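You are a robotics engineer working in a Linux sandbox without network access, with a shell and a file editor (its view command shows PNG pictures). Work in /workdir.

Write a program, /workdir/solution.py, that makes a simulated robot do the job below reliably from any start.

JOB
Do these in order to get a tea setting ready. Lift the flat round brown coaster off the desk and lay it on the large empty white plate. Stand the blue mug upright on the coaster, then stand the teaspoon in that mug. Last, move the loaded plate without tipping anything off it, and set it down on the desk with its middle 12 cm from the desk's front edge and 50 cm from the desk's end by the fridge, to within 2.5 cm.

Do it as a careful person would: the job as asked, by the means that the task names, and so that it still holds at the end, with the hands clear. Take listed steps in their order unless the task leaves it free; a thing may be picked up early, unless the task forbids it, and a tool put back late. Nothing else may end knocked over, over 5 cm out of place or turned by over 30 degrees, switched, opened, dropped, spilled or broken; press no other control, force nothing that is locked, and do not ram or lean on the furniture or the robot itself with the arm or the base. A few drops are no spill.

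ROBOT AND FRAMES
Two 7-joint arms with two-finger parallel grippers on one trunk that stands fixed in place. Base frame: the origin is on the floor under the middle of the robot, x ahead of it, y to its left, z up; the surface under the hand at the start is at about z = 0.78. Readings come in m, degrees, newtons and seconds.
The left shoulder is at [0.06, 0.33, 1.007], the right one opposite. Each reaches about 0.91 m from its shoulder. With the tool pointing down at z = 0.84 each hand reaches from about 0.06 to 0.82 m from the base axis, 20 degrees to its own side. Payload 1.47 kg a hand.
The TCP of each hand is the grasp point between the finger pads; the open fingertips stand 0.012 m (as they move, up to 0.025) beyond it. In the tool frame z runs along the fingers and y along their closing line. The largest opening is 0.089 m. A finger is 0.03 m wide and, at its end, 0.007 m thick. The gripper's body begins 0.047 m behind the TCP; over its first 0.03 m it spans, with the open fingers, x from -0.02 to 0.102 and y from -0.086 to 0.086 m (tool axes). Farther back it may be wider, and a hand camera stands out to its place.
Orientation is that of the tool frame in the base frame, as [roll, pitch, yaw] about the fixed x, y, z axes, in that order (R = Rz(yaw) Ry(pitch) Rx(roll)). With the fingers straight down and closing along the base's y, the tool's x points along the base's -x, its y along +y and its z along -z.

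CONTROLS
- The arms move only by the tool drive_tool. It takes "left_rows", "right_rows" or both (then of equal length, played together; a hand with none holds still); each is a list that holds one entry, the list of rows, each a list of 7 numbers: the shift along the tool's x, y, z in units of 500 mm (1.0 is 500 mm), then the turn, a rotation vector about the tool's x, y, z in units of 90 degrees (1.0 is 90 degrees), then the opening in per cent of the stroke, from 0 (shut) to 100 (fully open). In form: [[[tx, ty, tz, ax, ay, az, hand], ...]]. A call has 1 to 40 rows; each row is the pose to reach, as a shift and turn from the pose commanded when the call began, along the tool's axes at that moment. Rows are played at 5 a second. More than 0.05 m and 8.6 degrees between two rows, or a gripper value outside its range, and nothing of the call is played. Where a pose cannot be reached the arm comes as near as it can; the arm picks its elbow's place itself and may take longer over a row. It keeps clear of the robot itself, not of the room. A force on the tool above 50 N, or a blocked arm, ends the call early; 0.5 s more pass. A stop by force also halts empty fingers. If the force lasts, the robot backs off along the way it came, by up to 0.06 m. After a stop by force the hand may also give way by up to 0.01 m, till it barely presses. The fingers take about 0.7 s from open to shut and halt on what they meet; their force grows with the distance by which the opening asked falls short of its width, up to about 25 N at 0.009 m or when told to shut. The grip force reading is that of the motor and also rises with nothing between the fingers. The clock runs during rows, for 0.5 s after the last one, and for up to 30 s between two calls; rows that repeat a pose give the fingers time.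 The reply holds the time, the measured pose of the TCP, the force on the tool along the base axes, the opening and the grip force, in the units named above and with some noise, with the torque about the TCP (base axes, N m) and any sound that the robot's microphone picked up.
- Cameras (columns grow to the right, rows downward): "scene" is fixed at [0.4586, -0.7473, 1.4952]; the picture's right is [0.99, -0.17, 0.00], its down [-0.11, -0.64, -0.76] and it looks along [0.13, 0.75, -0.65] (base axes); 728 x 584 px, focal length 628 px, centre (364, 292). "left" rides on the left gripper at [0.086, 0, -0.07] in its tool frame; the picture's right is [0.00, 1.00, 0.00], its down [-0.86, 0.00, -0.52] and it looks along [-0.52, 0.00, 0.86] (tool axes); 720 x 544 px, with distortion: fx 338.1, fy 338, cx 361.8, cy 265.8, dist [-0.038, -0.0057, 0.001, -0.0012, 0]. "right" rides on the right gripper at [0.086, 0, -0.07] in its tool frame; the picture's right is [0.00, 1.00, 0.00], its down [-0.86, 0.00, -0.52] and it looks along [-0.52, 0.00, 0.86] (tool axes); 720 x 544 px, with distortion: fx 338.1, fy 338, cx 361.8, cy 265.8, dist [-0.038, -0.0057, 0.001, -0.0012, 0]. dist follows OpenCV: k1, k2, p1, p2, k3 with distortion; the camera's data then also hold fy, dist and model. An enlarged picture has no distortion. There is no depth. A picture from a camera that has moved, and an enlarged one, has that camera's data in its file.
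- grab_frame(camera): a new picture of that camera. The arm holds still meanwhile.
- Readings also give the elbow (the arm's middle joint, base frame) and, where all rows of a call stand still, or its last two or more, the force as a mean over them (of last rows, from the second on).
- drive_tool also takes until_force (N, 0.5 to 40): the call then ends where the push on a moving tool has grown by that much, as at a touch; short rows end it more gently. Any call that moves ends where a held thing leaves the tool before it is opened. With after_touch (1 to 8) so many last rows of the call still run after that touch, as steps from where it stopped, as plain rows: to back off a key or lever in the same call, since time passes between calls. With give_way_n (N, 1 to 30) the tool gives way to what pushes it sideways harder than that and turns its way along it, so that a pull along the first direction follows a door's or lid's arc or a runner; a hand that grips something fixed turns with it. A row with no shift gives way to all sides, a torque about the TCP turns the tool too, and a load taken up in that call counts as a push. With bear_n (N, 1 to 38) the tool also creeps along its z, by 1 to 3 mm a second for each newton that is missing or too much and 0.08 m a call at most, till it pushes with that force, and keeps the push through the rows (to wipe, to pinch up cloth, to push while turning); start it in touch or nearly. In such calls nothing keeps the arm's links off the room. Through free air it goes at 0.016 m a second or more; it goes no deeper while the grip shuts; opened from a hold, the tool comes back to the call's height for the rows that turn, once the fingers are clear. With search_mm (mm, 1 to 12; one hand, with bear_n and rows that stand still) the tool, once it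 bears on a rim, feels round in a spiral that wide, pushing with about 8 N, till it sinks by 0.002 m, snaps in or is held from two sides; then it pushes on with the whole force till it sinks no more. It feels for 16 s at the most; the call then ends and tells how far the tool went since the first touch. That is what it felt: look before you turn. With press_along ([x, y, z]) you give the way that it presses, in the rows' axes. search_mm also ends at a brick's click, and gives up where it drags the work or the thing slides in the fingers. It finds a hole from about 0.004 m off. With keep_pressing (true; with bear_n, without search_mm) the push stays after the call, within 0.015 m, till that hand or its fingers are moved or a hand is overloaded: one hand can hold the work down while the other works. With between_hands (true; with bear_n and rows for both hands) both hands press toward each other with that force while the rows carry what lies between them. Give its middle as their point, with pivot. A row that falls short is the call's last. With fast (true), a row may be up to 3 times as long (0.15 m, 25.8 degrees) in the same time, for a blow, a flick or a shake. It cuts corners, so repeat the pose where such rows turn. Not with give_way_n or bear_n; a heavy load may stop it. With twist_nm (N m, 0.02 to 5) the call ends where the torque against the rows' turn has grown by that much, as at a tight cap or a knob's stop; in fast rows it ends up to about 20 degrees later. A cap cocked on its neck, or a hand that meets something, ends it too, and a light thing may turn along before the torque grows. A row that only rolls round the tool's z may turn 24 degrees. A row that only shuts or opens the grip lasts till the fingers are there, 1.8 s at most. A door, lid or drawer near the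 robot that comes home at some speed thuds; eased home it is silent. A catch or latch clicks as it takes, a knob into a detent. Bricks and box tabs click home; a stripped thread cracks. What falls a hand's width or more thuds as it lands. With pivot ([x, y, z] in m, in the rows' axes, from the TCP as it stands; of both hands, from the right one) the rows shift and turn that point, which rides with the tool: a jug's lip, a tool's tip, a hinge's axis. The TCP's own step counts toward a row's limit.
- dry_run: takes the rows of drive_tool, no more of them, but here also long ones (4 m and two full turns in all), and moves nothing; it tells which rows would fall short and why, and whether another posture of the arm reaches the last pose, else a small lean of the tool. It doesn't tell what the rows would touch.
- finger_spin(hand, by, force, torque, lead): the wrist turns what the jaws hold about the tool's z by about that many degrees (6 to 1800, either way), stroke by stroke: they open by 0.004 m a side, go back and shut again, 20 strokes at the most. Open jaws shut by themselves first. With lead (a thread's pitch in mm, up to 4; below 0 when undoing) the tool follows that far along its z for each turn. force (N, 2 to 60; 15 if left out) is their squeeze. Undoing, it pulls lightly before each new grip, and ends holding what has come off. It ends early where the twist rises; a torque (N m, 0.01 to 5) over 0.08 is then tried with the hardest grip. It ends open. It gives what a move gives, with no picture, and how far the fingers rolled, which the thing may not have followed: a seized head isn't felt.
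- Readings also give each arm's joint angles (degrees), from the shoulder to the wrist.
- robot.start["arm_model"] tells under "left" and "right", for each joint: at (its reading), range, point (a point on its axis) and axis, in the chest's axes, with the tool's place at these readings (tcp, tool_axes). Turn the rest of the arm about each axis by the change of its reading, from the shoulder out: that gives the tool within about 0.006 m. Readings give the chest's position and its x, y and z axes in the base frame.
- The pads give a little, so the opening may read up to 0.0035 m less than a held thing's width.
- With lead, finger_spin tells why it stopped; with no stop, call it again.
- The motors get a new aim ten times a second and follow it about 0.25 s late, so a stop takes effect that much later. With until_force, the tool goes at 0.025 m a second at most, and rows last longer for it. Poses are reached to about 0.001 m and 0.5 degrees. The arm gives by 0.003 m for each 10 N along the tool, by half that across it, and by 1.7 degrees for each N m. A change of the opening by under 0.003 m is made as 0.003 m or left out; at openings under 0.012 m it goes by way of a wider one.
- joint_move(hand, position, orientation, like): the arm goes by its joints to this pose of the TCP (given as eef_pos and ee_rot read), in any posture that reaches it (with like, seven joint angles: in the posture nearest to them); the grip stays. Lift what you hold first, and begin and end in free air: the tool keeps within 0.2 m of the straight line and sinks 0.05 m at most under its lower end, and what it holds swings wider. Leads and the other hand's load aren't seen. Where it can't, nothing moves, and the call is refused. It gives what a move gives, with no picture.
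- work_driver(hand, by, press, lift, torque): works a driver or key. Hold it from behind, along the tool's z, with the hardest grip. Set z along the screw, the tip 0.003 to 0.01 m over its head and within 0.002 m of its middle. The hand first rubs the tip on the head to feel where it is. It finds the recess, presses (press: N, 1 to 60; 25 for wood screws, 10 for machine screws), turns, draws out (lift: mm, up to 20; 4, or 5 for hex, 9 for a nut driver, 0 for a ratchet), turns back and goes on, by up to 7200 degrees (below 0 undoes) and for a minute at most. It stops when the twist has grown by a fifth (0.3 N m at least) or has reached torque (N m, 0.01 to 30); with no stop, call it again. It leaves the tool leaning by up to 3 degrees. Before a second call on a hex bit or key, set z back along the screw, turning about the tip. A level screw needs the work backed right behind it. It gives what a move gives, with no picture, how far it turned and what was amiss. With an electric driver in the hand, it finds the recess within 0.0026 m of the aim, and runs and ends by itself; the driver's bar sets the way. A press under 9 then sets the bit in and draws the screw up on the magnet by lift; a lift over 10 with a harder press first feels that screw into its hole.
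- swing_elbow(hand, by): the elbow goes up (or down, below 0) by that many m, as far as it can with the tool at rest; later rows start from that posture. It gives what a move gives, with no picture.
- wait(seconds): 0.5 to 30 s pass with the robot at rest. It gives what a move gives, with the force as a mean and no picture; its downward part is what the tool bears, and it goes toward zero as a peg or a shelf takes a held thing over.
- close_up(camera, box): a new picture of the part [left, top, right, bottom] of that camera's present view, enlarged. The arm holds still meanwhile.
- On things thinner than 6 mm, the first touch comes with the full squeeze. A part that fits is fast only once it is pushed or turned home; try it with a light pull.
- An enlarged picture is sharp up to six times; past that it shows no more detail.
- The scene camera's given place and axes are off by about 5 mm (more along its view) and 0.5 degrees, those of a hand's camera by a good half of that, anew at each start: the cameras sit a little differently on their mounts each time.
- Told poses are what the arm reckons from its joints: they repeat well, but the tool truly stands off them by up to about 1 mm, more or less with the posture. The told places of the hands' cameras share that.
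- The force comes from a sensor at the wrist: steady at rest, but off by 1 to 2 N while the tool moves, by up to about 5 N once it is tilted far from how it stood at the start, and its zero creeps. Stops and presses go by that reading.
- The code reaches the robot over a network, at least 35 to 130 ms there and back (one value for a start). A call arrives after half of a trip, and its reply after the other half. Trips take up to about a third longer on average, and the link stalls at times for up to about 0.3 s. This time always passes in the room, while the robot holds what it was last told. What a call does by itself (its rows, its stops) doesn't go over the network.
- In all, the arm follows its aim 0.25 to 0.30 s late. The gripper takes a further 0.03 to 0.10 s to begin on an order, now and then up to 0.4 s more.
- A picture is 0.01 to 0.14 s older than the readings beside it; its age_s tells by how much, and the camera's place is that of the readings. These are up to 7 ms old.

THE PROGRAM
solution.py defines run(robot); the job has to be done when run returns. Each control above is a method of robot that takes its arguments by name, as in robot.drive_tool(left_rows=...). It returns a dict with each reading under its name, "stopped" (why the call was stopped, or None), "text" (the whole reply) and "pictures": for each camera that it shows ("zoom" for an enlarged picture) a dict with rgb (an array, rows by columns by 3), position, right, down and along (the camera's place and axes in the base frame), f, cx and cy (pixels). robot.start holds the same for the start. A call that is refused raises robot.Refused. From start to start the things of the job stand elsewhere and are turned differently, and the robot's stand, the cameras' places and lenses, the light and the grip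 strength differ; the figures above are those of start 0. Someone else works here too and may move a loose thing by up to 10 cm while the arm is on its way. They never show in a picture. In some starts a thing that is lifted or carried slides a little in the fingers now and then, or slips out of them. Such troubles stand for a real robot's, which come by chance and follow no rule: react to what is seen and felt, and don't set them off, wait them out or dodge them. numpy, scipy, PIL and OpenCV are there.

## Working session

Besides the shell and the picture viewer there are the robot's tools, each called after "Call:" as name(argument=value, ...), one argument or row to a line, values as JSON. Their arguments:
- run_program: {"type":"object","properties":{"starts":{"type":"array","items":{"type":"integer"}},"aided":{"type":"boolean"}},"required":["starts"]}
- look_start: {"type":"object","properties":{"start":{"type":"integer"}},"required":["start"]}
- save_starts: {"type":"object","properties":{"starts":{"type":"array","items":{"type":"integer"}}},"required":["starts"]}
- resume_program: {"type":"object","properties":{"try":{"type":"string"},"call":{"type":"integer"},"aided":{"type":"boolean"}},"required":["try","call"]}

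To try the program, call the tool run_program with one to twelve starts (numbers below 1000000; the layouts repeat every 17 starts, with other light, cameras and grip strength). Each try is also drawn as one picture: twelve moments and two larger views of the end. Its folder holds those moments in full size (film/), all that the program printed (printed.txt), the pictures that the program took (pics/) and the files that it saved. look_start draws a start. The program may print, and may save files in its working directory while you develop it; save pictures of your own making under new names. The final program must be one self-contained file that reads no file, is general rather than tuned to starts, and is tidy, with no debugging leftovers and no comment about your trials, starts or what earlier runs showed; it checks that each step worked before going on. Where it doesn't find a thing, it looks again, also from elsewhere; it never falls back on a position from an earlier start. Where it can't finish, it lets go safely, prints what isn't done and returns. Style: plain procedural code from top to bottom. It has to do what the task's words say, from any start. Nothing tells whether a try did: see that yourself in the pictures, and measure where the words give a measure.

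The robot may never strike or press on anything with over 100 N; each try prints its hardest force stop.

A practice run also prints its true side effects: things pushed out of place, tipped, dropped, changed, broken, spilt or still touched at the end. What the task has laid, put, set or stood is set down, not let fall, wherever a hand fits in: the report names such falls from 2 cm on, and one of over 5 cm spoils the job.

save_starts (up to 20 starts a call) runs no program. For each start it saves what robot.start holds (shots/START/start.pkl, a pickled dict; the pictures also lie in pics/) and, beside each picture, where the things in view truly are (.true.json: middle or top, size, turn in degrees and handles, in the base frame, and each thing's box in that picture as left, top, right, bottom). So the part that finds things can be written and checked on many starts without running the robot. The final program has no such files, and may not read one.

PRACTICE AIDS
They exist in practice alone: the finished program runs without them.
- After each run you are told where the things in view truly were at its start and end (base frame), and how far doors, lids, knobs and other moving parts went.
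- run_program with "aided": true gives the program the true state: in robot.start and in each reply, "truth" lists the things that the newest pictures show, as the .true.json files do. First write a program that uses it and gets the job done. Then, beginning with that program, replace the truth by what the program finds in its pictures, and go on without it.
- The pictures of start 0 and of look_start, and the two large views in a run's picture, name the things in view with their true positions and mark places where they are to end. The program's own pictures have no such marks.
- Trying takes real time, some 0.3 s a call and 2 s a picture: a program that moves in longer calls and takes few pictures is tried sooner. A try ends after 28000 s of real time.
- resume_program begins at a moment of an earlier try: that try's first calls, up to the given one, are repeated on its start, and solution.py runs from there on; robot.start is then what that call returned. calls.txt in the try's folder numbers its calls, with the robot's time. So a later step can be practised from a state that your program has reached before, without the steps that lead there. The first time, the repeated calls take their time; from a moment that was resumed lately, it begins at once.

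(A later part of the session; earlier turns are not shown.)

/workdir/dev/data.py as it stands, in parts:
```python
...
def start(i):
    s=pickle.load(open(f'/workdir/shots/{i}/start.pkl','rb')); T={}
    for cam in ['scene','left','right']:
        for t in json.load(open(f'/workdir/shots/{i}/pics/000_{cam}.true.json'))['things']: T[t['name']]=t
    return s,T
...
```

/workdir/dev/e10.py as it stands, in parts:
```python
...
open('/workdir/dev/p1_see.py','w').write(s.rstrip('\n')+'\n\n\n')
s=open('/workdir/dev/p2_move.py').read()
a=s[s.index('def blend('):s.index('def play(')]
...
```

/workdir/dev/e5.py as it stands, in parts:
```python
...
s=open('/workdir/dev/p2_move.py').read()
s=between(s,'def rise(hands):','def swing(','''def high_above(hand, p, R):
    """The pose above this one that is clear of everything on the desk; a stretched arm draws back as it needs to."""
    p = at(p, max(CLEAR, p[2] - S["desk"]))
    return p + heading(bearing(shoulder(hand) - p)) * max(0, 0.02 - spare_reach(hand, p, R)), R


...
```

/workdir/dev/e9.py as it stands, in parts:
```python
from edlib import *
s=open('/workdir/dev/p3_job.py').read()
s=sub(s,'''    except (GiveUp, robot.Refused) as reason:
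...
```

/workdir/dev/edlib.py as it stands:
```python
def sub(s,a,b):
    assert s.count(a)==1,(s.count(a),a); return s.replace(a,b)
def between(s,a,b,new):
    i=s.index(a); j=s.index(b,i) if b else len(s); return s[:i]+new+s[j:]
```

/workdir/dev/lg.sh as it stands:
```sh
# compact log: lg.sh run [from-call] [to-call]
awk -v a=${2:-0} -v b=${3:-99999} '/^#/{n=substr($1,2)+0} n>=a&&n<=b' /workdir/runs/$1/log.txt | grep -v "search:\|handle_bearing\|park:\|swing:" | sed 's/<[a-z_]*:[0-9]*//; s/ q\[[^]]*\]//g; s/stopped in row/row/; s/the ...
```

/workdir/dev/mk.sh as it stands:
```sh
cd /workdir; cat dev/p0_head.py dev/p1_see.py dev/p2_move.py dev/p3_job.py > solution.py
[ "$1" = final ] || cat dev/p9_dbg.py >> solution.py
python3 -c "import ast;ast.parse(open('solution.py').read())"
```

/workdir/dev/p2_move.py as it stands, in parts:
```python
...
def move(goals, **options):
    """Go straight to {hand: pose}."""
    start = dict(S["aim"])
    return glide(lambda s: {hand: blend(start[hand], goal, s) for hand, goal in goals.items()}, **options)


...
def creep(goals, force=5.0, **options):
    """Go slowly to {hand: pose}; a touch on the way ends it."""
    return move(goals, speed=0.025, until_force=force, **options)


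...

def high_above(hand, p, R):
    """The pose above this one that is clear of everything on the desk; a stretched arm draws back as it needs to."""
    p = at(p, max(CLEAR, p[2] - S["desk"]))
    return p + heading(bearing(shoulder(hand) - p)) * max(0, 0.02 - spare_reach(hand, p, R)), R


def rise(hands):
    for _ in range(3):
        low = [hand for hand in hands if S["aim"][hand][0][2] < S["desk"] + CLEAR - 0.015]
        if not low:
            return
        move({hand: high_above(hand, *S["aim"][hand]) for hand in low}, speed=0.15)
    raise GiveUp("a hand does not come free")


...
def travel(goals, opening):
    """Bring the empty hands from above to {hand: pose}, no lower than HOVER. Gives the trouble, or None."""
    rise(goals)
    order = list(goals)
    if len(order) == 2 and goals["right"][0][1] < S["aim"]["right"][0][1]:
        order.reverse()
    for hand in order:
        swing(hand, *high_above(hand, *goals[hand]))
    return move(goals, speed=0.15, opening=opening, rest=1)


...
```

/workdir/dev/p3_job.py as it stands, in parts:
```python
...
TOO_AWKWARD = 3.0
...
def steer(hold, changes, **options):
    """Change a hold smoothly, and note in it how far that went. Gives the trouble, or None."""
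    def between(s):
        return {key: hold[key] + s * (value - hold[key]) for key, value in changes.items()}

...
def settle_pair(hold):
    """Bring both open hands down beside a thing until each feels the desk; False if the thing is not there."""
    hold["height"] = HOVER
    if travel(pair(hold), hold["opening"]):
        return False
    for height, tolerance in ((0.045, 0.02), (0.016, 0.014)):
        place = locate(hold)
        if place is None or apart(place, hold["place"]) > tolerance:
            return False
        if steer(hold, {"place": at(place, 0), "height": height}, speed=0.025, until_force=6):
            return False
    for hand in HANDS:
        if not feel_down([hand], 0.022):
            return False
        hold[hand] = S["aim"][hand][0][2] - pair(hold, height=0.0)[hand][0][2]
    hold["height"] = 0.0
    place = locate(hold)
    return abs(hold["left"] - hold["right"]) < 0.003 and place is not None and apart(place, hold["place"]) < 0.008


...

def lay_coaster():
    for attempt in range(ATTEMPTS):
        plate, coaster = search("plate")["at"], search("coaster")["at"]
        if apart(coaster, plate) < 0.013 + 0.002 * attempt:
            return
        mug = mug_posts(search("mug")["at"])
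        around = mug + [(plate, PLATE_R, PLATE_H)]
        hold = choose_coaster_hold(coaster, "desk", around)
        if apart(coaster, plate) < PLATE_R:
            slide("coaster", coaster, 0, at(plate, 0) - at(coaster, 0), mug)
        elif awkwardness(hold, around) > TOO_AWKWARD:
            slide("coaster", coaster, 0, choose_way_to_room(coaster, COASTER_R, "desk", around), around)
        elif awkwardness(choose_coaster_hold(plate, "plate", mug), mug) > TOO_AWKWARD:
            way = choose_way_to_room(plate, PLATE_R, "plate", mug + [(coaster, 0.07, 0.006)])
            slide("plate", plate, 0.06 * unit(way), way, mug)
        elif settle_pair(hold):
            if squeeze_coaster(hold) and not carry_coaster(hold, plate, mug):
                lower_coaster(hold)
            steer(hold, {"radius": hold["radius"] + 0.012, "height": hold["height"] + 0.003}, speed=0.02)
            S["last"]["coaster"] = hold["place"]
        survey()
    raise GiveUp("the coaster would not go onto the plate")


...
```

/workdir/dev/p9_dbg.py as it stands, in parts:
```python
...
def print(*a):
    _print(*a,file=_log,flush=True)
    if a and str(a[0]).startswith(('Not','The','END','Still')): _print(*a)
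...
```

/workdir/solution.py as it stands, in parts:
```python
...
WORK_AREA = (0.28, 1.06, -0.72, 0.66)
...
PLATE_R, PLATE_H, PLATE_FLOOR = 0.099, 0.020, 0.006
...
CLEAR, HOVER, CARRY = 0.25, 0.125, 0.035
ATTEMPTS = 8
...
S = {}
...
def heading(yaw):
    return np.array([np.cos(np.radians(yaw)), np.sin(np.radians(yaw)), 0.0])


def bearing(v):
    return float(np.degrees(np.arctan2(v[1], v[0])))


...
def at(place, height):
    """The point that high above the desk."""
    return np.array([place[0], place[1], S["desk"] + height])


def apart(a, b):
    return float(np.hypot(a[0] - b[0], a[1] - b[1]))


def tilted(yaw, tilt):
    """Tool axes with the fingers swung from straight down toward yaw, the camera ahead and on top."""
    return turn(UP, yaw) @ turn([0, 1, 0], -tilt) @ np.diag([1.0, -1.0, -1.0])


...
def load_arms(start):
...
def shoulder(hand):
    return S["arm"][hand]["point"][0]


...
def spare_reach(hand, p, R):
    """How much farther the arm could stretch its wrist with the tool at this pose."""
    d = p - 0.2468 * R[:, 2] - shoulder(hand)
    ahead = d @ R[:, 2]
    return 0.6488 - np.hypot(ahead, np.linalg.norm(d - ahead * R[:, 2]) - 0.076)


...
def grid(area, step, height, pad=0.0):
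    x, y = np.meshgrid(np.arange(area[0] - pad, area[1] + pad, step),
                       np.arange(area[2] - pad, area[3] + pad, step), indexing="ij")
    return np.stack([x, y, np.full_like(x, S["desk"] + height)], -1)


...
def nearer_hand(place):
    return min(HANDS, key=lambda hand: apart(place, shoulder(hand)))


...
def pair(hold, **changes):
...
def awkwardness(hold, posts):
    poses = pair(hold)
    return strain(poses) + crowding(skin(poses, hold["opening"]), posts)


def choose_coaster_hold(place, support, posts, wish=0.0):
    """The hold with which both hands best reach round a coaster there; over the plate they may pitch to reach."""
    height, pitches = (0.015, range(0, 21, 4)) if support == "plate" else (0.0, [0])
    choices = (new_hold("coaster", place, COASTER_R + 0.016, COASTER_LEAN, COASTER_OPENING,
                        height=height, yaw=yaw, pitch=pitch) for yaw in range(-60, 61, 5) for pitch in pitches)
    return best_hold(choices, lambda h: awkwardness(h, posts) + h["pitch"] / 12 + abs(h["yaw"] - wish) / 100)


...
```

View /workdir/runs/033_start2421/film.png

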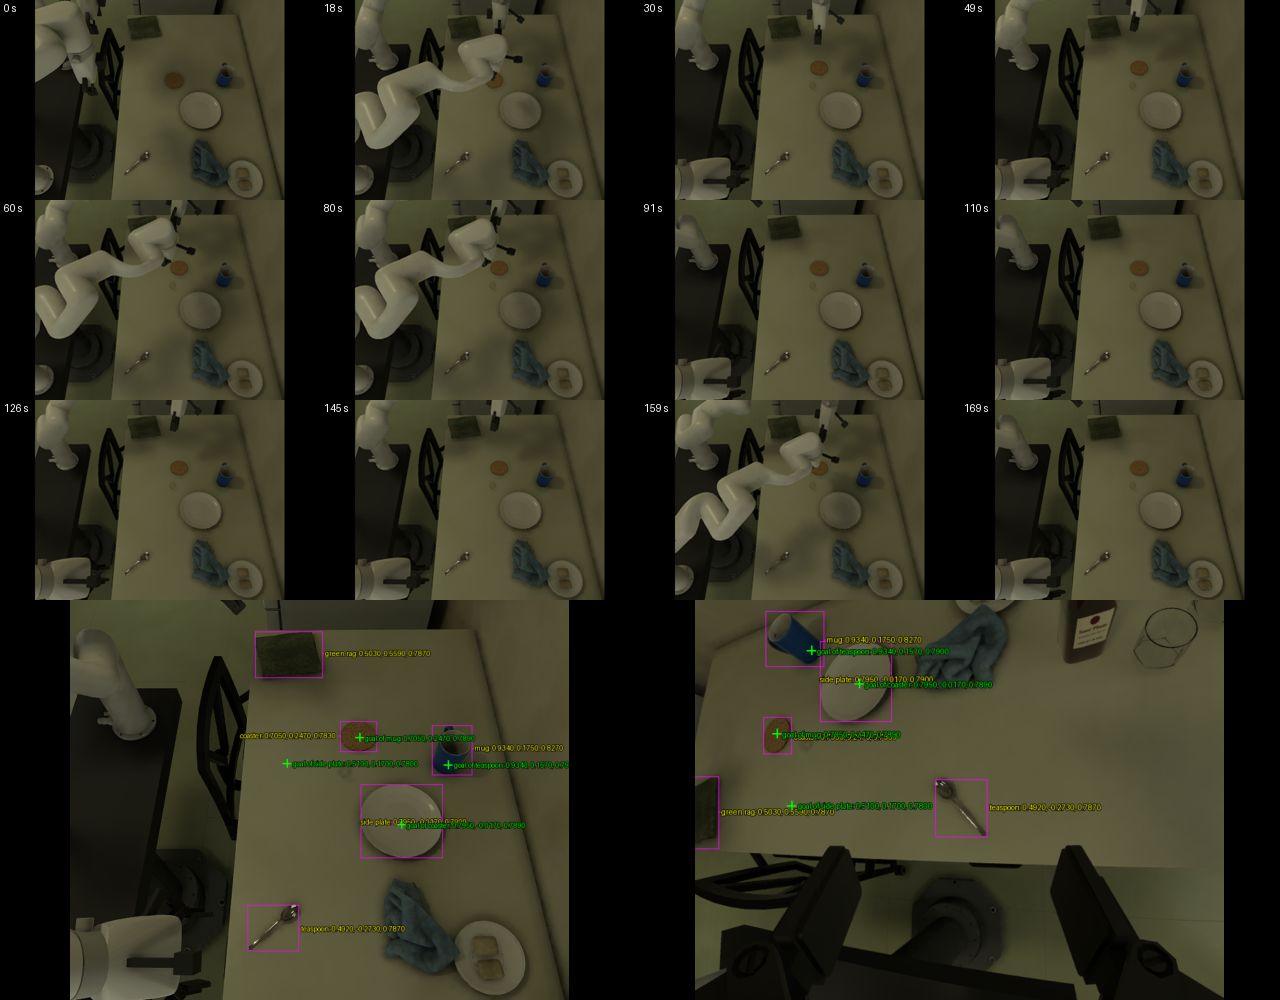

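```bash
cd /workdir; awk '{printf "%s:%s%s ",$1,$2,substr($4,1,1)}' runs/033_start2421/calls.txt; echo; python3 - <<'E'
import glob,json,os,numpy as np
for f in sorted(glob.glob('/workdir/runs/033_start2421/pics/*.json')):
    if 'scene' in f: continue
    c=json.load(open(f)); p=np.round(c['position'],3)
    if abs(p[0]-0.44)>0.06: print(os.path.basename(f),p.tolist())
E
```

```text
1:3.6j 2:4.6d 3:4.7g 4:8.2j 5:9.7j 6:10.7d 7:10.8g 8:11.0g 9:11.1g 10:15.2j 11:17.9j 12:19.8d 13:19.9g 14:20.1g 15:25.0d 16:25.1g 17:25.3g 18:27.6d 19:30.3j 20:33.0j 21:34.6d 22:34.7g 23:34.9g 24:35.0g 25:38.6j 26:42.2j 27:44.5d 28:46.2d 29:49.0j 30:51.8j 31:53.2d 32:53.4g 33:53.5g 34:53.6g 35:57.2j 36:60.0j 37:62.3d 38:64.9d 39:67.6j 40:70.4j 41:72.0d 42:72.2g 43:72.3g 44:72.4g 45:76.2j 46:79.7j 47:81.4d 48:83.8d 49:86.5j 50:89.3j 51:91.0d 52:91.1g 53:91.2g 54:91.4g 55:95.2j 56:98.8j 57:101.1d 58:102.7d 59:105.5j 60:108.2j 61:110.1d 62:110.2g 63:110.4g 64:110.5g 65:114.2j 66:117.8j 67:120.8d 68:123.2d 69:126.0j 70:128.8j 71:130.2d 72:130.3g 73:130.5g 74:130.6g 75:134.4j 76:137.9j 77:140.5d 78:142.4d 79:145.3j 80:148.1j 81:149.8d 82:149.9g 83:150.0g 84:150.2g 85:154.0j 86:156.7j 87:159.1d 88:161.5d 89:164.2j 90:167.1j 91:168.7d 92:168.8g 93:168.9g 94:169.1g 
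000_left.json [0.264, 0.17, 1.248]
000_right.json [0.296, -0.09, 1.241]
015_left.json [0.768, 0.262, 0.993]
016_right.json [0.752, 0.064, 0.993]
019_left.json [0.768, 0.258, 0.913]
020_right.json [0.753, 0.06, 0.913]
```

```bash
cd /workdir; cat > dev/t35.py <<'E'
import sys,pickle,glob,json,numpy as np
sys.path.insert(0,'/workdir')
from solution import *
def setup(k):
    d='/workdir/shots/%d'%k; st=pickle.load(open(d+'/start.pkl','rb')); S['desk']=0.78; load_arms(st)
    T=json.load(open(glob.glob(d+'/pics/*scene*.true.json')[0])); T=T if isinstance(T,list) else T.get('things',T)
    T={t['name']:t for t in T}; S['clutter']=np.zeros(grid(WORK_AREA,0.01,0).shape[:2]); return T
def spare(poses): return min(spare_reach(h,*q) for h,q in poses.items())
def row(hold): return [round(float(spare(pair(hold,height=h))),3) for h in(hold['height'],0.045,HOVER)]
if __name__=='__main__':
    T=setup(2421%17); h=choose_coaster_hold(at((0.705,0.247),0),'desk',[]); print('2421',h['yaw'],round(awkwardness(h,[]),2),row(h))
    for k in range(17):
        T=setup(k); c,p=(at(T[n]['centre'],0) for n in('coaster','side plate')); out=[]
        hc,hp=choose_coaster_hold(c,'desk',[]),choose_coaster_hold(p,'plate',[])
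        hand=nearer_hand(p); yaw=bearing(p-shoulder(hand)); ld=spare_reach(hand,at(p,CLEAR)-0.038*heading(yaw),tilted(yaw,31))
        n=[0,0,0,0]
        for r in(0.06,0.1):
            for a in range(0,360,30):
                h=choose_coaster_hold(c+r*heading(a),'desk',[]); s=row(h)
                n[0 if awkwardness(h,[])>3 else 1 if s[1]<0.003 else 2 if s[2]<0.003 else 3]+=1
        print(k,'coaster',row(hc),'on plate',row(hp),'pitch',hp['pitch'],'lookdown %.3f'%ld,'moved: slide/short45/shortHover/ok',n)
E
time python3 dev/t35.py
```

```text
2421 -20 1.33 [0.009, 0.005, -0.009]
0 coaster [0.172, 0.17, 0.157] on plate [0.162, 0.16, 0.145] pitch 0 lookdown 0.217 moved: slide/short45/shortHover/ok [0, 0, 0, 24]
1 coaster [0.039, 0.039, 0.03] on plate [0.213, 0.211, 0.195] pitch 0 lookdown 0.283 moved: slide/short45/shortHover/ok [8, 0, 1, 15]
2 coaster [0.136, 0.135, 0.123] on plate [0.27, 0.267, 0.249] pitch 0 lookdown 0.288 moved: slide/short45/shortHover/ok [0, 0, 0, 24]
3 coaster [0.172, 0.17, 0.157] on plate [0.15, 0.148, 0.134] pitch 0 lookdown 0.247 moved: slide/short45/shortHover/ok [0, 0, 0, 24]
4 coaster [0.079, 0.078, 0.066] on plate [0.26, 0.258, 0.241] pitch 0 lookdown 0.378 moved: slide/short45/shortHover/ok [0, 0, 0, 24]
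5 coaster [0.095, 0.093, 0.081] on plate [0.159, 0.157, 0.142] pitch 0 lookdown 0.254 moved: slide/short45/shortHover/ok [0, 0, 0, 24]
6 coaster [0.128, 0.127, 0.115] on plate [0.15, 0.148, 0.134] pitch 0 lookdown 0.204 moved: slide/short45/shortHover/ok [0, 0, 0, 24]
7 coaster [0.047, 0.045, 0.034] on plate [0.033, 0.032, 0.023] pitch 16 lookdown 0.048 moved: slide/short45/shortHover/ok [4, 0, 2, 18]
8 coaster [0.201, 0.199, 0.185] on plate [0.133, 0.131, 0.117] pitch 0 lookdown 0.199 moved: slide/short45/shortHover/ok [0, 0, 0, 24]
9 coaster [0.033, 0.033, 0.024] on plate [0.208, 0.206, 0.19] pitch 0 lookdown 0.271 moved: slide/short45/shortHover/ok [9, 0, 2, 13]
10 coaster [0.176, 0.174, 0.161] on plate [0.215, 0.212, 0.197] pitch 0 lookdown 0.293 moved: slide/short45/shortHover/ok [0, 0, 0, 24]
11 coaster [0.263, 0.261, 0.244] on plate [0.055, 0.054, 0.042] pitch 0 lookdown 0.182 moved: slide/short45/shortHover/ok [0, 0, 0, 24]
12 coaster [0.292, 0.289, 0.27] on plate [0.022, 0.02, 0.008] pitch 0 lookdown 0.107 moved: slide/short45/shortHover/ok [0, 0, 0, 24]
13 coaster [0.326, 0.322, 0.302] on plate [0.048, 0.047, 0.034] pitch 0 lookdown 0.136 moved: slide/short45/shortHover/ok [0, 0, 0, 24]
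14 coaster [0.169, 0.167, 0.154] on plate [0.168, 0.166, 0.152] pitch 0 lookdown 0.254 moved: slide/short45/shortHover/ok [0, 0, 0, 24]
15 coaster [0.213, 0.21, 0.196] on plate [0.145, 0.143, 0.13] pitch 0 lookdown 0.301 moved: slide/short45/shortHover/ok [0, 0, 0, 24]
16 coaster [0.115, 0.113, 0.102] on plate [0.214, 0.211, 0.195] pitch 0 lookdown 0.249 moved: slide/short45/shortHover/ok [0, 0, 0, 24]
real	0m17.917s
user	0m18.004s
sys	0m0.043s
```

```bash
cd /workdir; cat > dev/e11.py <<'E'
from edlib import *
s=open('/workdir/dev/p2_move.py').read()
s=between(s,'def high_above(','def rise(','''def within_reach(hand, p, R):
    """The pose drawn back toward the shoulder as far as a stretched arm needs."""
    return p + heading(bearing(shoulder(hand) - p)) * max(0, 0.02 - spare_reach(hand, p, R)), R


def high_above(hand, p, R):
    """The pose above this one that is clear of everything on the desk."""
    return within_reach(hand, at(p, max(CLEAR, p[2] - S["desk"])), R)


''')
s=sub(s,'''    """Bring the empty hands from above to {hand: pose}, no lower than HOVER. Gives the trouble, or None."""
    rise(goals)
''','''    """Bring the empty hands from above to {hand: pose} at HOVER or higher, or as near as they reach.

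    Gives the trouble, or None.
    """
    rise(goals)
''')
s=sub(s,'''    return move(goals, speed=0.15, opening=opening, rest=1)
''','''    return move({hand: within_reach(hand, *goals[hand]) for hand in goals}, speed=0.15, opening=opening, rest=1)
''')
open('/workdir/dev/p2_move.py','w').write(s)
s=open('/workdir/dev/p3_job.py').read()
s=sub(s,'''        if steer(hold, {"place": at(place, 0), "height": height}, speed=0.025, until_force=6):
            return False
''','''        hold.update(place=at(place, 0), height=height)
        if creep(pair(hold), 6):
            return False
''')
s=sub(s,'''def lay_coaster():
    for attempt in range(ATTEMPTS):
''','''def lay_coaster():
    tried = []
    for attempt in range(ATTEMPTS):
''')
s=sub(s,'''        hold = choose_coaster_hold(coaster, "desk", around)
        if apart(coaster, plate) < PLATE_R:
''','''        hold = choose_coaster_hold(coaster, "desk", around)
        misses = sum(apart(coaster, place) < 0.015 for place in tried)
        tried.append(coaster)
        if apart(coaster, plate) < PLATE_R:
''')
s=sub(s,'''        elif awkwardness(hold, around) > TOO_AWKWARD:
''','''        elif awkwardness(hold, around) + misses > TOO_AWKWARD:
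''')
open('/workdir/dev/p3_job.py','w').write(s)
E
cd dev; python3 e11.py; cd ..; cat > dev/x5.py <<'E'
# ---- experiment: on start layouts with the coaster left of y=0.3, slide it once before the carry
_X={'n':0}; _awk=awkwardness
def awkwardness(hold,posts):
    import sys
    if sys._getframe(1).f_code.co_name=='lay_coaster' and _X['n']==0:
        _X['n']=1
        if hold['place'][1]>0.3: return 9
    return _awk(hold,posts)
E
sh dev/mk.sh; cat dev/x5.py >> solution.py; awk 'length>120{print FILENAME": "FNR}' dev/p[0-3]*.py
```

```text
(no output)
```

Call:
run_program(
  starts=[2421,1012,1004],
  aided=true,
)

```text
start 2421: the program ran to its end; ended at 296 s after 183 calls; force stops 0; side effects: none; picture: runs/034_start2421/film.png
truly, at the start (base frame, m): coaster middle [0.673, 0.167, 0.783], turned 167.0 degrees; side plate middle [0.795, -0.017, 0.79], turned -179.0 degrees; mug middle [0.934, 0.175, 0.827], turned 90.0 degrees; teaspoon middle [0.492, -0.273, 0.787], turned 41.0 degrees; desk top fridge end top [0.74, 0.26, 0.78], turned -90.0 degrees
truly, at the end (base frame, m): coaster middle [0.512, 0.17, 0.789], turned -169.0 degrees; side plate middle [0.51, 0.171, 0.79], turned -159.0 degrees; mug middle [0.501, 0.189, 0.84], turned 138.0 degrees; teaspoon middle [0.516, 0.2, 0.863], turned -89.0 degrees; desk top fridge end top [0.74, 0.26, 0.78], turned -90.0 degrees; green rag middle [0.503, 0.559, 0.787], its own corners [[0.396, 0.631, 0.783], [0.399, 0.616, 0.79], [0.576, 0.65, 0.79], [0.575, 0.653, 0.783]], 53% lying open
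truly, parts that move: wide desk drawer slides from 0 (shut) to 340 (open) mm: 0 at the start, 0 to 0 on the way, 0 at the end; chair seat turns from 0 (shut) to 360 (open) degrees: 0 at the start, 0 to 0 on the way, 0 at the end; top desk drawer slides from 0 (shut) to 340 (open) mm: 0 at the start, 0 to 0 on the way, 0 at the end
The tea setting is ready.
END calls 183 t 296.1

start 1012: the program ran to its end; ended at 310 s after 203 calls; force stops 0; side effects: none; picture: runs/034_start1012/film.png
truly, at the start (base frame, m): coaster middle [0.635, 0.304, 0.783], turned -149.0 degrees; side plate middle [0.536, -0.048, 0.79], turned 1.0 degrees; mug middle [0.744, 0.145, 0.827], turned 88.0 degrees; teaspoon middle [0.398, -0.308, 0.787], turned -127.0 degrees; desk top fridge end top [0.69, 0.21, 0.78], turned -90.0 degrees
truly, at the end (base frame, m): coaster middle [0.455, 0.124, 0.789], turned -149.0 degrees; side plate middle [0.455, 0.126, 0.79], turned 1.0 degrees; mug middle [0.462, 0.122, 0.84], turned 39.0 degrees; teaspoon middle [0.455, 0.128, 0.861], turned -104.0 degrees; desk top fridge end top [0.69, 0.21, 0.78], turned -90.0 degrees; green rag middle [0.453, 0.509, 0.787], its own corners [[0.347, 0.581, 0.783], [0.349, 0.566, 0.79], [0.526, 0.6, 0.79], [0.525, 0.603, 0.783]], 53% lying open; plum drink bottle middle [0.73, -0.55, 0.881], turned -82.0 degrees
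truly, parts that move: chair seat turns from 0 (shut) to 360 (open) degrees: 0 at the start, 0 to 0 on the way, 0 at the end
The tea setting is ready.
END calls 203 t 309.8

start 1004: the program ran to its end; ended at 247 s after 171 calls; force stops 0; side effects: none; picture: runs/034_start1004/film.png
truly, at the start (base frame, m): coaster middle [0.547, 0.369, 0.783], turned -44.0 degrees; side plate middle [0.526, 0.059, 0.79], turned -170.0 degrees; mug middle [0.727, 0.079, 0.827], turned 144.0 degrees; teaspoon middle [0.489, -0.272, 0.787], turned -42.0 degrees; desk top fridge end top [0.69, 0.26, 0.78], turned -90.0 degrees
truly, at the end (base frame, m): coaster middle [0.451, 0.164, 0.789], turned -33.0 degrees; side plate middle [0.455, 0.167, 0.79], turned -170.0 degrees; mug middle [0.436, 0.17, 0.84], turned 140.0 degrees; teaspoon middle [0.449, 0.182, 0.863], turned -98.0 degrees; desk top fridge end top [0.69, 0.26, 0.78], turned -90.0 degrees; lid middle [0.73, -0.5, 0.978], turned -82.0 degrees; green rag middle [0.453, 0.559, 0.787], its own corners [[0.347, 0.631, 0.783], [0.349, 0.616, 0.79], [0.526, 0.65, 0.79], [0.525, 0.653, 0.783]], 53% lying open; plum drink bottle middle [0.73, -0.5, 0.881], turned -82.0 degrees
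truly, parts that move: chair seat turns from 0 (shut) to 360 (open) degrees: 0 at the start, 0 to 0 on the way, 0 at the end
The tea setting is ready.
END calls 171 t 246.8
```

```bash
cd /workdir; python3 dev/sum.py 034 | cut -c1-200; W=200 sh dev/lg.sh 034_start2421 10 50 | grep -v "see \|choose" | cut -c1-170 | head -40
```

```text
034_start1004 c1 m1 s1 p1 slide1 off c5 m6 streak 0.09 0.09 0.28 0.27 0.26 0.28
034_start1012 c2 m1 s1 p1 slide2 off c2 m16 streak 0.1 0.11 0.3 0.29 0.2 0.19
      coaster locate:818<settle_pair:839 lr #35 NONE
034_start2421 c1 m1 s2 p1 slide0 off c2 m7 streak 0.06 0.06 0.06 0.25 0.26 0.26 0.25
      fallen teaspoon find_fallen_spoon:1256<stand_spoon:1269 r #99 NONE
#12 t20 travel:596 l p[0.6792 0.2369 0.9322] F[0.2 -0.2 0.0] o0.0248 r p[0.6675 0.1047 0.9325] F[-0.6 0.4 -0.5] o0.0248 
#15 t25 settle_pair:832 l p[0.6795 0.2338 0.8525] F[0.3 -0.4 0.3] o0.0248 r p[0.6678 0.1005 0.8528] F[-0.4 0.1 -0.1] o0.0248 
#18 t28 settle_pair:832 l p[0.6800 0.2327 0.8239] F[0.3 -0.5 0.4] o0.0248 r p[0.6686 0.0994 0.8236] F[-0.6 0.4 -0.4] o0.0248 
#19 t29 feel_down:547 l p[0.6801 0.2327 0.8114] F[-0.1 -0.3 0.8] o0.0248 STOP row 6 (left hand): touch
#20 t31 feel_down:547 r p[0.6684 0.0993 0.8108] F[-0.6 -0.1 0.3] o0.0248 STOP row 6 (right hand): touch
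#23 t34 squeeze_coaster:886 l p[0.6790 0.2148 0.8119] F[0.5 2.1 -0.1] o0.0251 r p[0.6704 0.1181 0.8108] F[-1.4 -3.0 0.4] o0.0251 
#24 t35 squeeze_coaster:886 l p[0.6792 0.2150 0.8122] F[1.2 4.8 0.1] o0.0261 r p[0.6715 0.1189 0.8109] F[-1.9 -5.5 1.4] o0.0257 
      T coaster [0.674, 0.167, 0.817] 167.0 tilt 1 [0.813, 0.82]
#25 t38 carry_coaster:901 l p[0.6792 0.2144 0.8463] F[1.4 4.3 0.1] o0.0261 r p[0.6711 0.1188 0.8442] F[-1.2 -4.8 -0.3] o0.0257 
      T coaster [0.796, -0.011, 0.823] 171.0 tilt 16 [0.804, 0.842]
#26 t42 carry_coaster:910 l p[0.7901 0.0368 0.8516] F[0.6 3.8 0.0] o0.0257 r p[0.7896 -0.0596 0.8501] F[-0.6 -3.7 -0.2] o0.0257 
      T coaster [0.797, -0.018, 0.824] 171.0 tilt 16 [0.805, 0.842]
#29 t43 carry_coaster:910 l p[0.7902 0.0295 0.8521] F[0.6 3.8 0.0] o0.0257 r p[0.7895 -0.0667 0.8513] F[-0.4 -3.5 -0.3] o0.0257 
      T coaster [0.797, -0.018, 0.793] 172.0 tilt 4 [0.785, 0.8]
#32 t47 lower_coaster:895 l p[0.7902 0.0300 0.8209] F[0.5 0.6 -0.2] o0.0251 r p[0.7899 -0.0672 0.8199] F[-0.1 -1.4 -0.2] o0.0251 STOP row 13 (left hand): touch
      T coaster [0.796, -0.018, 0.789] 171.0 tilt 0 [0.786, 0.792]
#35 t49 lay_coaster:943 l p[0.7898 0.0416 0.8242] F[0.2 -0.4 0.4] o0.0248 r p[0.7901 -0.0785 0.8230] F[-0.5 0.1 -0.1] o0.0248 
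#36 t51 rise:570 l p[0.7657 0.0503 1.0297] F[0.3 -0.4 -0.2] o0.0248 r p[0.7733 -0.0831 1.0301] F[-0.3 0.0 0.0] o0.0248 
#44 t63 travel:596 l p[0.8343 0.2198 0.9840] F[0.3 -0.6 -0.1] o0.0360 
#46 t66 take_mug:1014 l p[0.9167 0.1282 0.9340] F[0.5 -0.9 0.5] o0.0360 
#48 t68 take_mug:1016 l p[0.9169 0.1253 0.9167] F[0.6 -0.6 0.2] o0.0360 
#50 t70 take_mug:1016 l p[0.9166 0.1274 0.8843] F[0.1 -0.7 0.2] o0.0360 
      LOW ELBOW left [0.346, 0.255, 1.044]
      T mug [0.937, 0.175, 0.828] 88.0 tilt 0 [0.78, 0.875]
```

```bash
cd /workdir; sh dev/mk.sh; awk '/stand_mug|take_mug|carry_mug|let_go|inspect_setting|T mug|T coaster|T side/' runs/034_start1012/log.txt | sed -n '/find_standing_mug/,$p' | sed 's/ q\[[^]]*\]//g; s/<[a-z_]*:[0-9]*//; s/stopped in row/row/; s/the force on the tool changed by as much.*/touch/' | head -0; awk '/find_standing_mug/{on=1} on' runs/034_start1012/log.txt | grep -v "swing\|travel\|rise\|handle_bearing\|LOW" | sed 's/ q\[[^]]*\]//g; s/<[a-z_]*:[0-9]*//; s/stopped in row/row/; s/the force on the tool changed by as much.*/touch/' | head -42 | cut -c1-130; echo; W=150 sh dev/lg.sh 034_start2421 78 92 | grep -v "see mug\|see plate"
```

```text
   see mug search:649 lrs #85 [0.749 0.126] 0.68 err [6 -0]
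   see mug search:651 lrs #85 [0.749 0.127] 0.71 err [6 1]
   see coaster stand_mug:1087 lrs #85 [0.536 -0.052] 1.00 err [-0 -2]
   choose choose_mug_hold ('left', -16.421953342765185, 20, -1, 0.0)
   choose choose_mug_hold ('left', -16.421953342765185, 20, -1, 0.0)
   see mug take_mug:1004 l #88 [0.746 0.131] 0.80 err [3 5]
   choose choose_mug_hold ('left', -16.16685999447755, 20, -1, 0.0)
#89 t147 take_mug:1014 l p[0.7335 0.1006 0.9234] F[-0.1 -0.1 -0.1] o0.0356 
   see mug take_mug:1004 l #90 [0.742 0.128] 0.79 err [-2 2]
#91 t149 take_mug:1016 l p[0.7286 0.0977 0.9066] F[0.2 -0.1 0.3] o0.0356 
   see mug take_mug:1004 l #92 [0.741 0.131] 0.77 err [-2 5]
#93 t152 take_mug:1016 l p[0.7280 0.1010 0.8734] F[-0.1 -0.3 0.0] o0.0356 
   see mug take_mug:1019 lr #95 [0.741 0.128] 0.79 err [-3 2]
      T mug [0.742, 0.15, 0.829] 95.0 tilt 3 [0.778, 0.879]
#96 t153 grip:537 l p[0.7282 0.1007 0.8752] F[0.4 -0.1 2.6] o0.0096 
      T mug [0.734, 0.151, 0.862] 95.0 tilt 3 [0.81, 0.913]
#97 t155 take_mug:1024 l p[0.7205 0.1024 0.9084] F[0.3 -0.2 -2.9] o0.0092 
   choose choose_mug_turn -52.61020089588882
   see plate carry_mug:1035 r #98 [0.539 -0.051] 0.90 err [3 -3]
      T mug [0.674, 0.073, 0.871] 43.0 tilt 3 [0.82, 0.922]
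#99 t159 carry_mug:1039 l p[0.6266 0.0540 0.9172] F[0.2 -0.4 -2.7] o0.0092 
   see mug carry_mug:1041 l #100 [0.667 0.069] 0.81 err [7 9]
   see plate drift:675 r #101 [0.538 -0.053] 0.91 err [2 -5]
      T mug [0.543, -0.048, 0.87] 42.0 tilt 3 [0.819, 0.921]
#102 t162 carry_mug:1039 l p[0.4955 -0.0665 0.9170] F[-0.1 -0.3 -2.6] o0.0092 
   see mug carry_mug:1041 l #103 [0.531 -0.052] 0.78 err [3 9]
   see plate drift:675 r #104 [0.538 -0.053] 0.76 err [2 -5]
      T mug [0.543, -0.049, 0.841] 42.0 tilt 3 [0.79, 0.892]
#105 t166 feel_down:547 l p[0.4952 -0.0678 0.8877] F[0.2 -0.3 -1.9] o0.0092 STOP row 15 (left hand): touch
      T mug [0.543, -0.052, 0.84] 38.0 tilt 0 [0.792, 0.887]
#106 t167 grip:537 l p[0.4952 -0.0677 0.8877] F[0.2 -0.5 0.4] o0.0360 
   see plate search:649 lrs #112 [0.538 -0.051] 0.76 err [2 -3]
   see plate search:651 lrs #112 [0.537 -0.051] 0.74 err [1 -3]
   see mug search:649 lrs #112 [0.532 -0.066] 0.71 err [4 -2]
   see mug search:651 lrs #112 [0.533 -0.064] 0.73 err [5 -1]
   see mug find_standing_mug:1061 lrs #112 [0.530 -0.066] 0.75 err [2 -2]
   see plate search:649 lrs #112 [0.537 -0.051] 0.75 err [1 -3]
   see plate search:651 lrs #112 [0.537 -0.051] 0.74 err [1 -3]
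#116 t180 grip:537 r p[0.5044 -0.0696 1.0298] F[-0.2 0.0 -0.1] o0.0000 
   see plate inspect_setting:1070 r #115 [0.538 -0.052] 0.80 err [2 -4]
   see mug inspect_setting:1070 r #115 [0.531 -0.066] 0.82 err [3 -2]
   choose streak_in_mug 0.10047296497159834

#78 t107 grip:537 r p[0.7614 -0.0277 1.0299] F[-0.1 -0.4 -0.4] o0.0000 
   choose streak_in_mug 0.06316251494789975
#81 t118 travel:596 r p[0.4772 -0.2869 0.9300] F[-0.1 0.1 -0.2] o0.0601 
   see teaspoon take_spoon:1125 r #82 [0.496 -0.275] 0.89 err [4 -2] yaw 1
#83 t124 take_spoon:1129 r p[0.4776 -0.2919 0.8554] F[-0.5 0.1 -0.1] o0.0601 
   see teaspoon take_spoon:1125 r #84 [0.497 -0.273] 0.84 err [5 -0] yaw 1
      T teaspoon [0.561, -0.237, 0.787] 42.0 tilt 18 [0.776, 0.799]
#85 t126 take_spoon:1129 r p[0.4782 -0.2896 0.8164] F[-0.3 0.0 -0.1] o0.0452 
#86 t128 grip:537 r p[0.4781 -0.2905 0.8165] F[-0.5 0.1 -0.4] o0.0201 
#87 t130 feel_down:547 r p[0.4788 -0.2904 0.8053] F[-0.4 0.2 0.7] o0.0201 STOP row 6 (right hand): touch
#88 t131 grip:537 r p[0.4789 -0.2905 0.8053] F[-0.1 0.1 -0.1] o0.0000 
#89 t133 take_spoon:1135 r p[0.4784 -0.2901 0.8356] F[0.2 0.1 -0.4] o0.0000 
#90 t135 grip:537 r p[0.4784 -0.2901 0.8355] F[0.2 -0.1 -0.5] o0.0248 
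#91 t137 rise:570 r p[0.4783 -0.2899 1.0299] F[-0.7 -0.3 -0.2] o0.0248 
```

Call:
resume_program(
  try="033_start2421",
  call=21,
  aided=true,
)

```text
start 2421: the program ran to its end; ended at 390 s after 221 calls; force stops 0; side effects: none; picture: runs/035_start2421/film.png
truly, at the start (base frame, m): coaster middle [0.673, 0.167, 0.783], turned 167.0 degrees; side plate middle [0.795, -0.017, 0.79], turned -179.0 degrees; mug middle [0.934, 0.175, 0.827], turned 90.0 degrees; teaspoon middle [0.492, -0.273, 0.787], turned 41.0 degrees; desk top fridge end top [0.74, 0.26, 0.78], turned -90.0 degrees
truly, at the end (base frame, m): coaster middle [0.513, 0.17, 0.789], turned -155.0 degrees; side plate middle [0.511, 0.169, 0.79], turned -158.0 degrees; mug middle [0.499, 0.188, 0.84], turned 139.0 degrees; teaspoon middle [0.514, 0.198, 0.863], turned -91.0 degrees; desk top fridge end top [0.74, 0.26, 0.78], turned -90.0 degrees; green rag middle [0.503, 0.559, 0.787], its own corners [[0.396, 0.631, 0.783], [0.399, 0.616, 0.79], [0.576, 0.65, 0.79], [0.575, 0.653, 0.783]], 53% lying open
truly, parts that move: wide desk drawer slides from 0 (shut) to 340 (open) mm: 0 at the start, 0 to 0 on the way, 0 at the end; chair seat turns from 0 (shut) to 360 (open) degrees: 0 at the start, 0 to 0 on the way, 0 at the end; top desk drawer slides from 0 (shut) to 340 (open) mm: 0 at the start, 0 to 0 on the way, 0 at the end
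The tea setting is ready.
END calls 221 t 389.8
```

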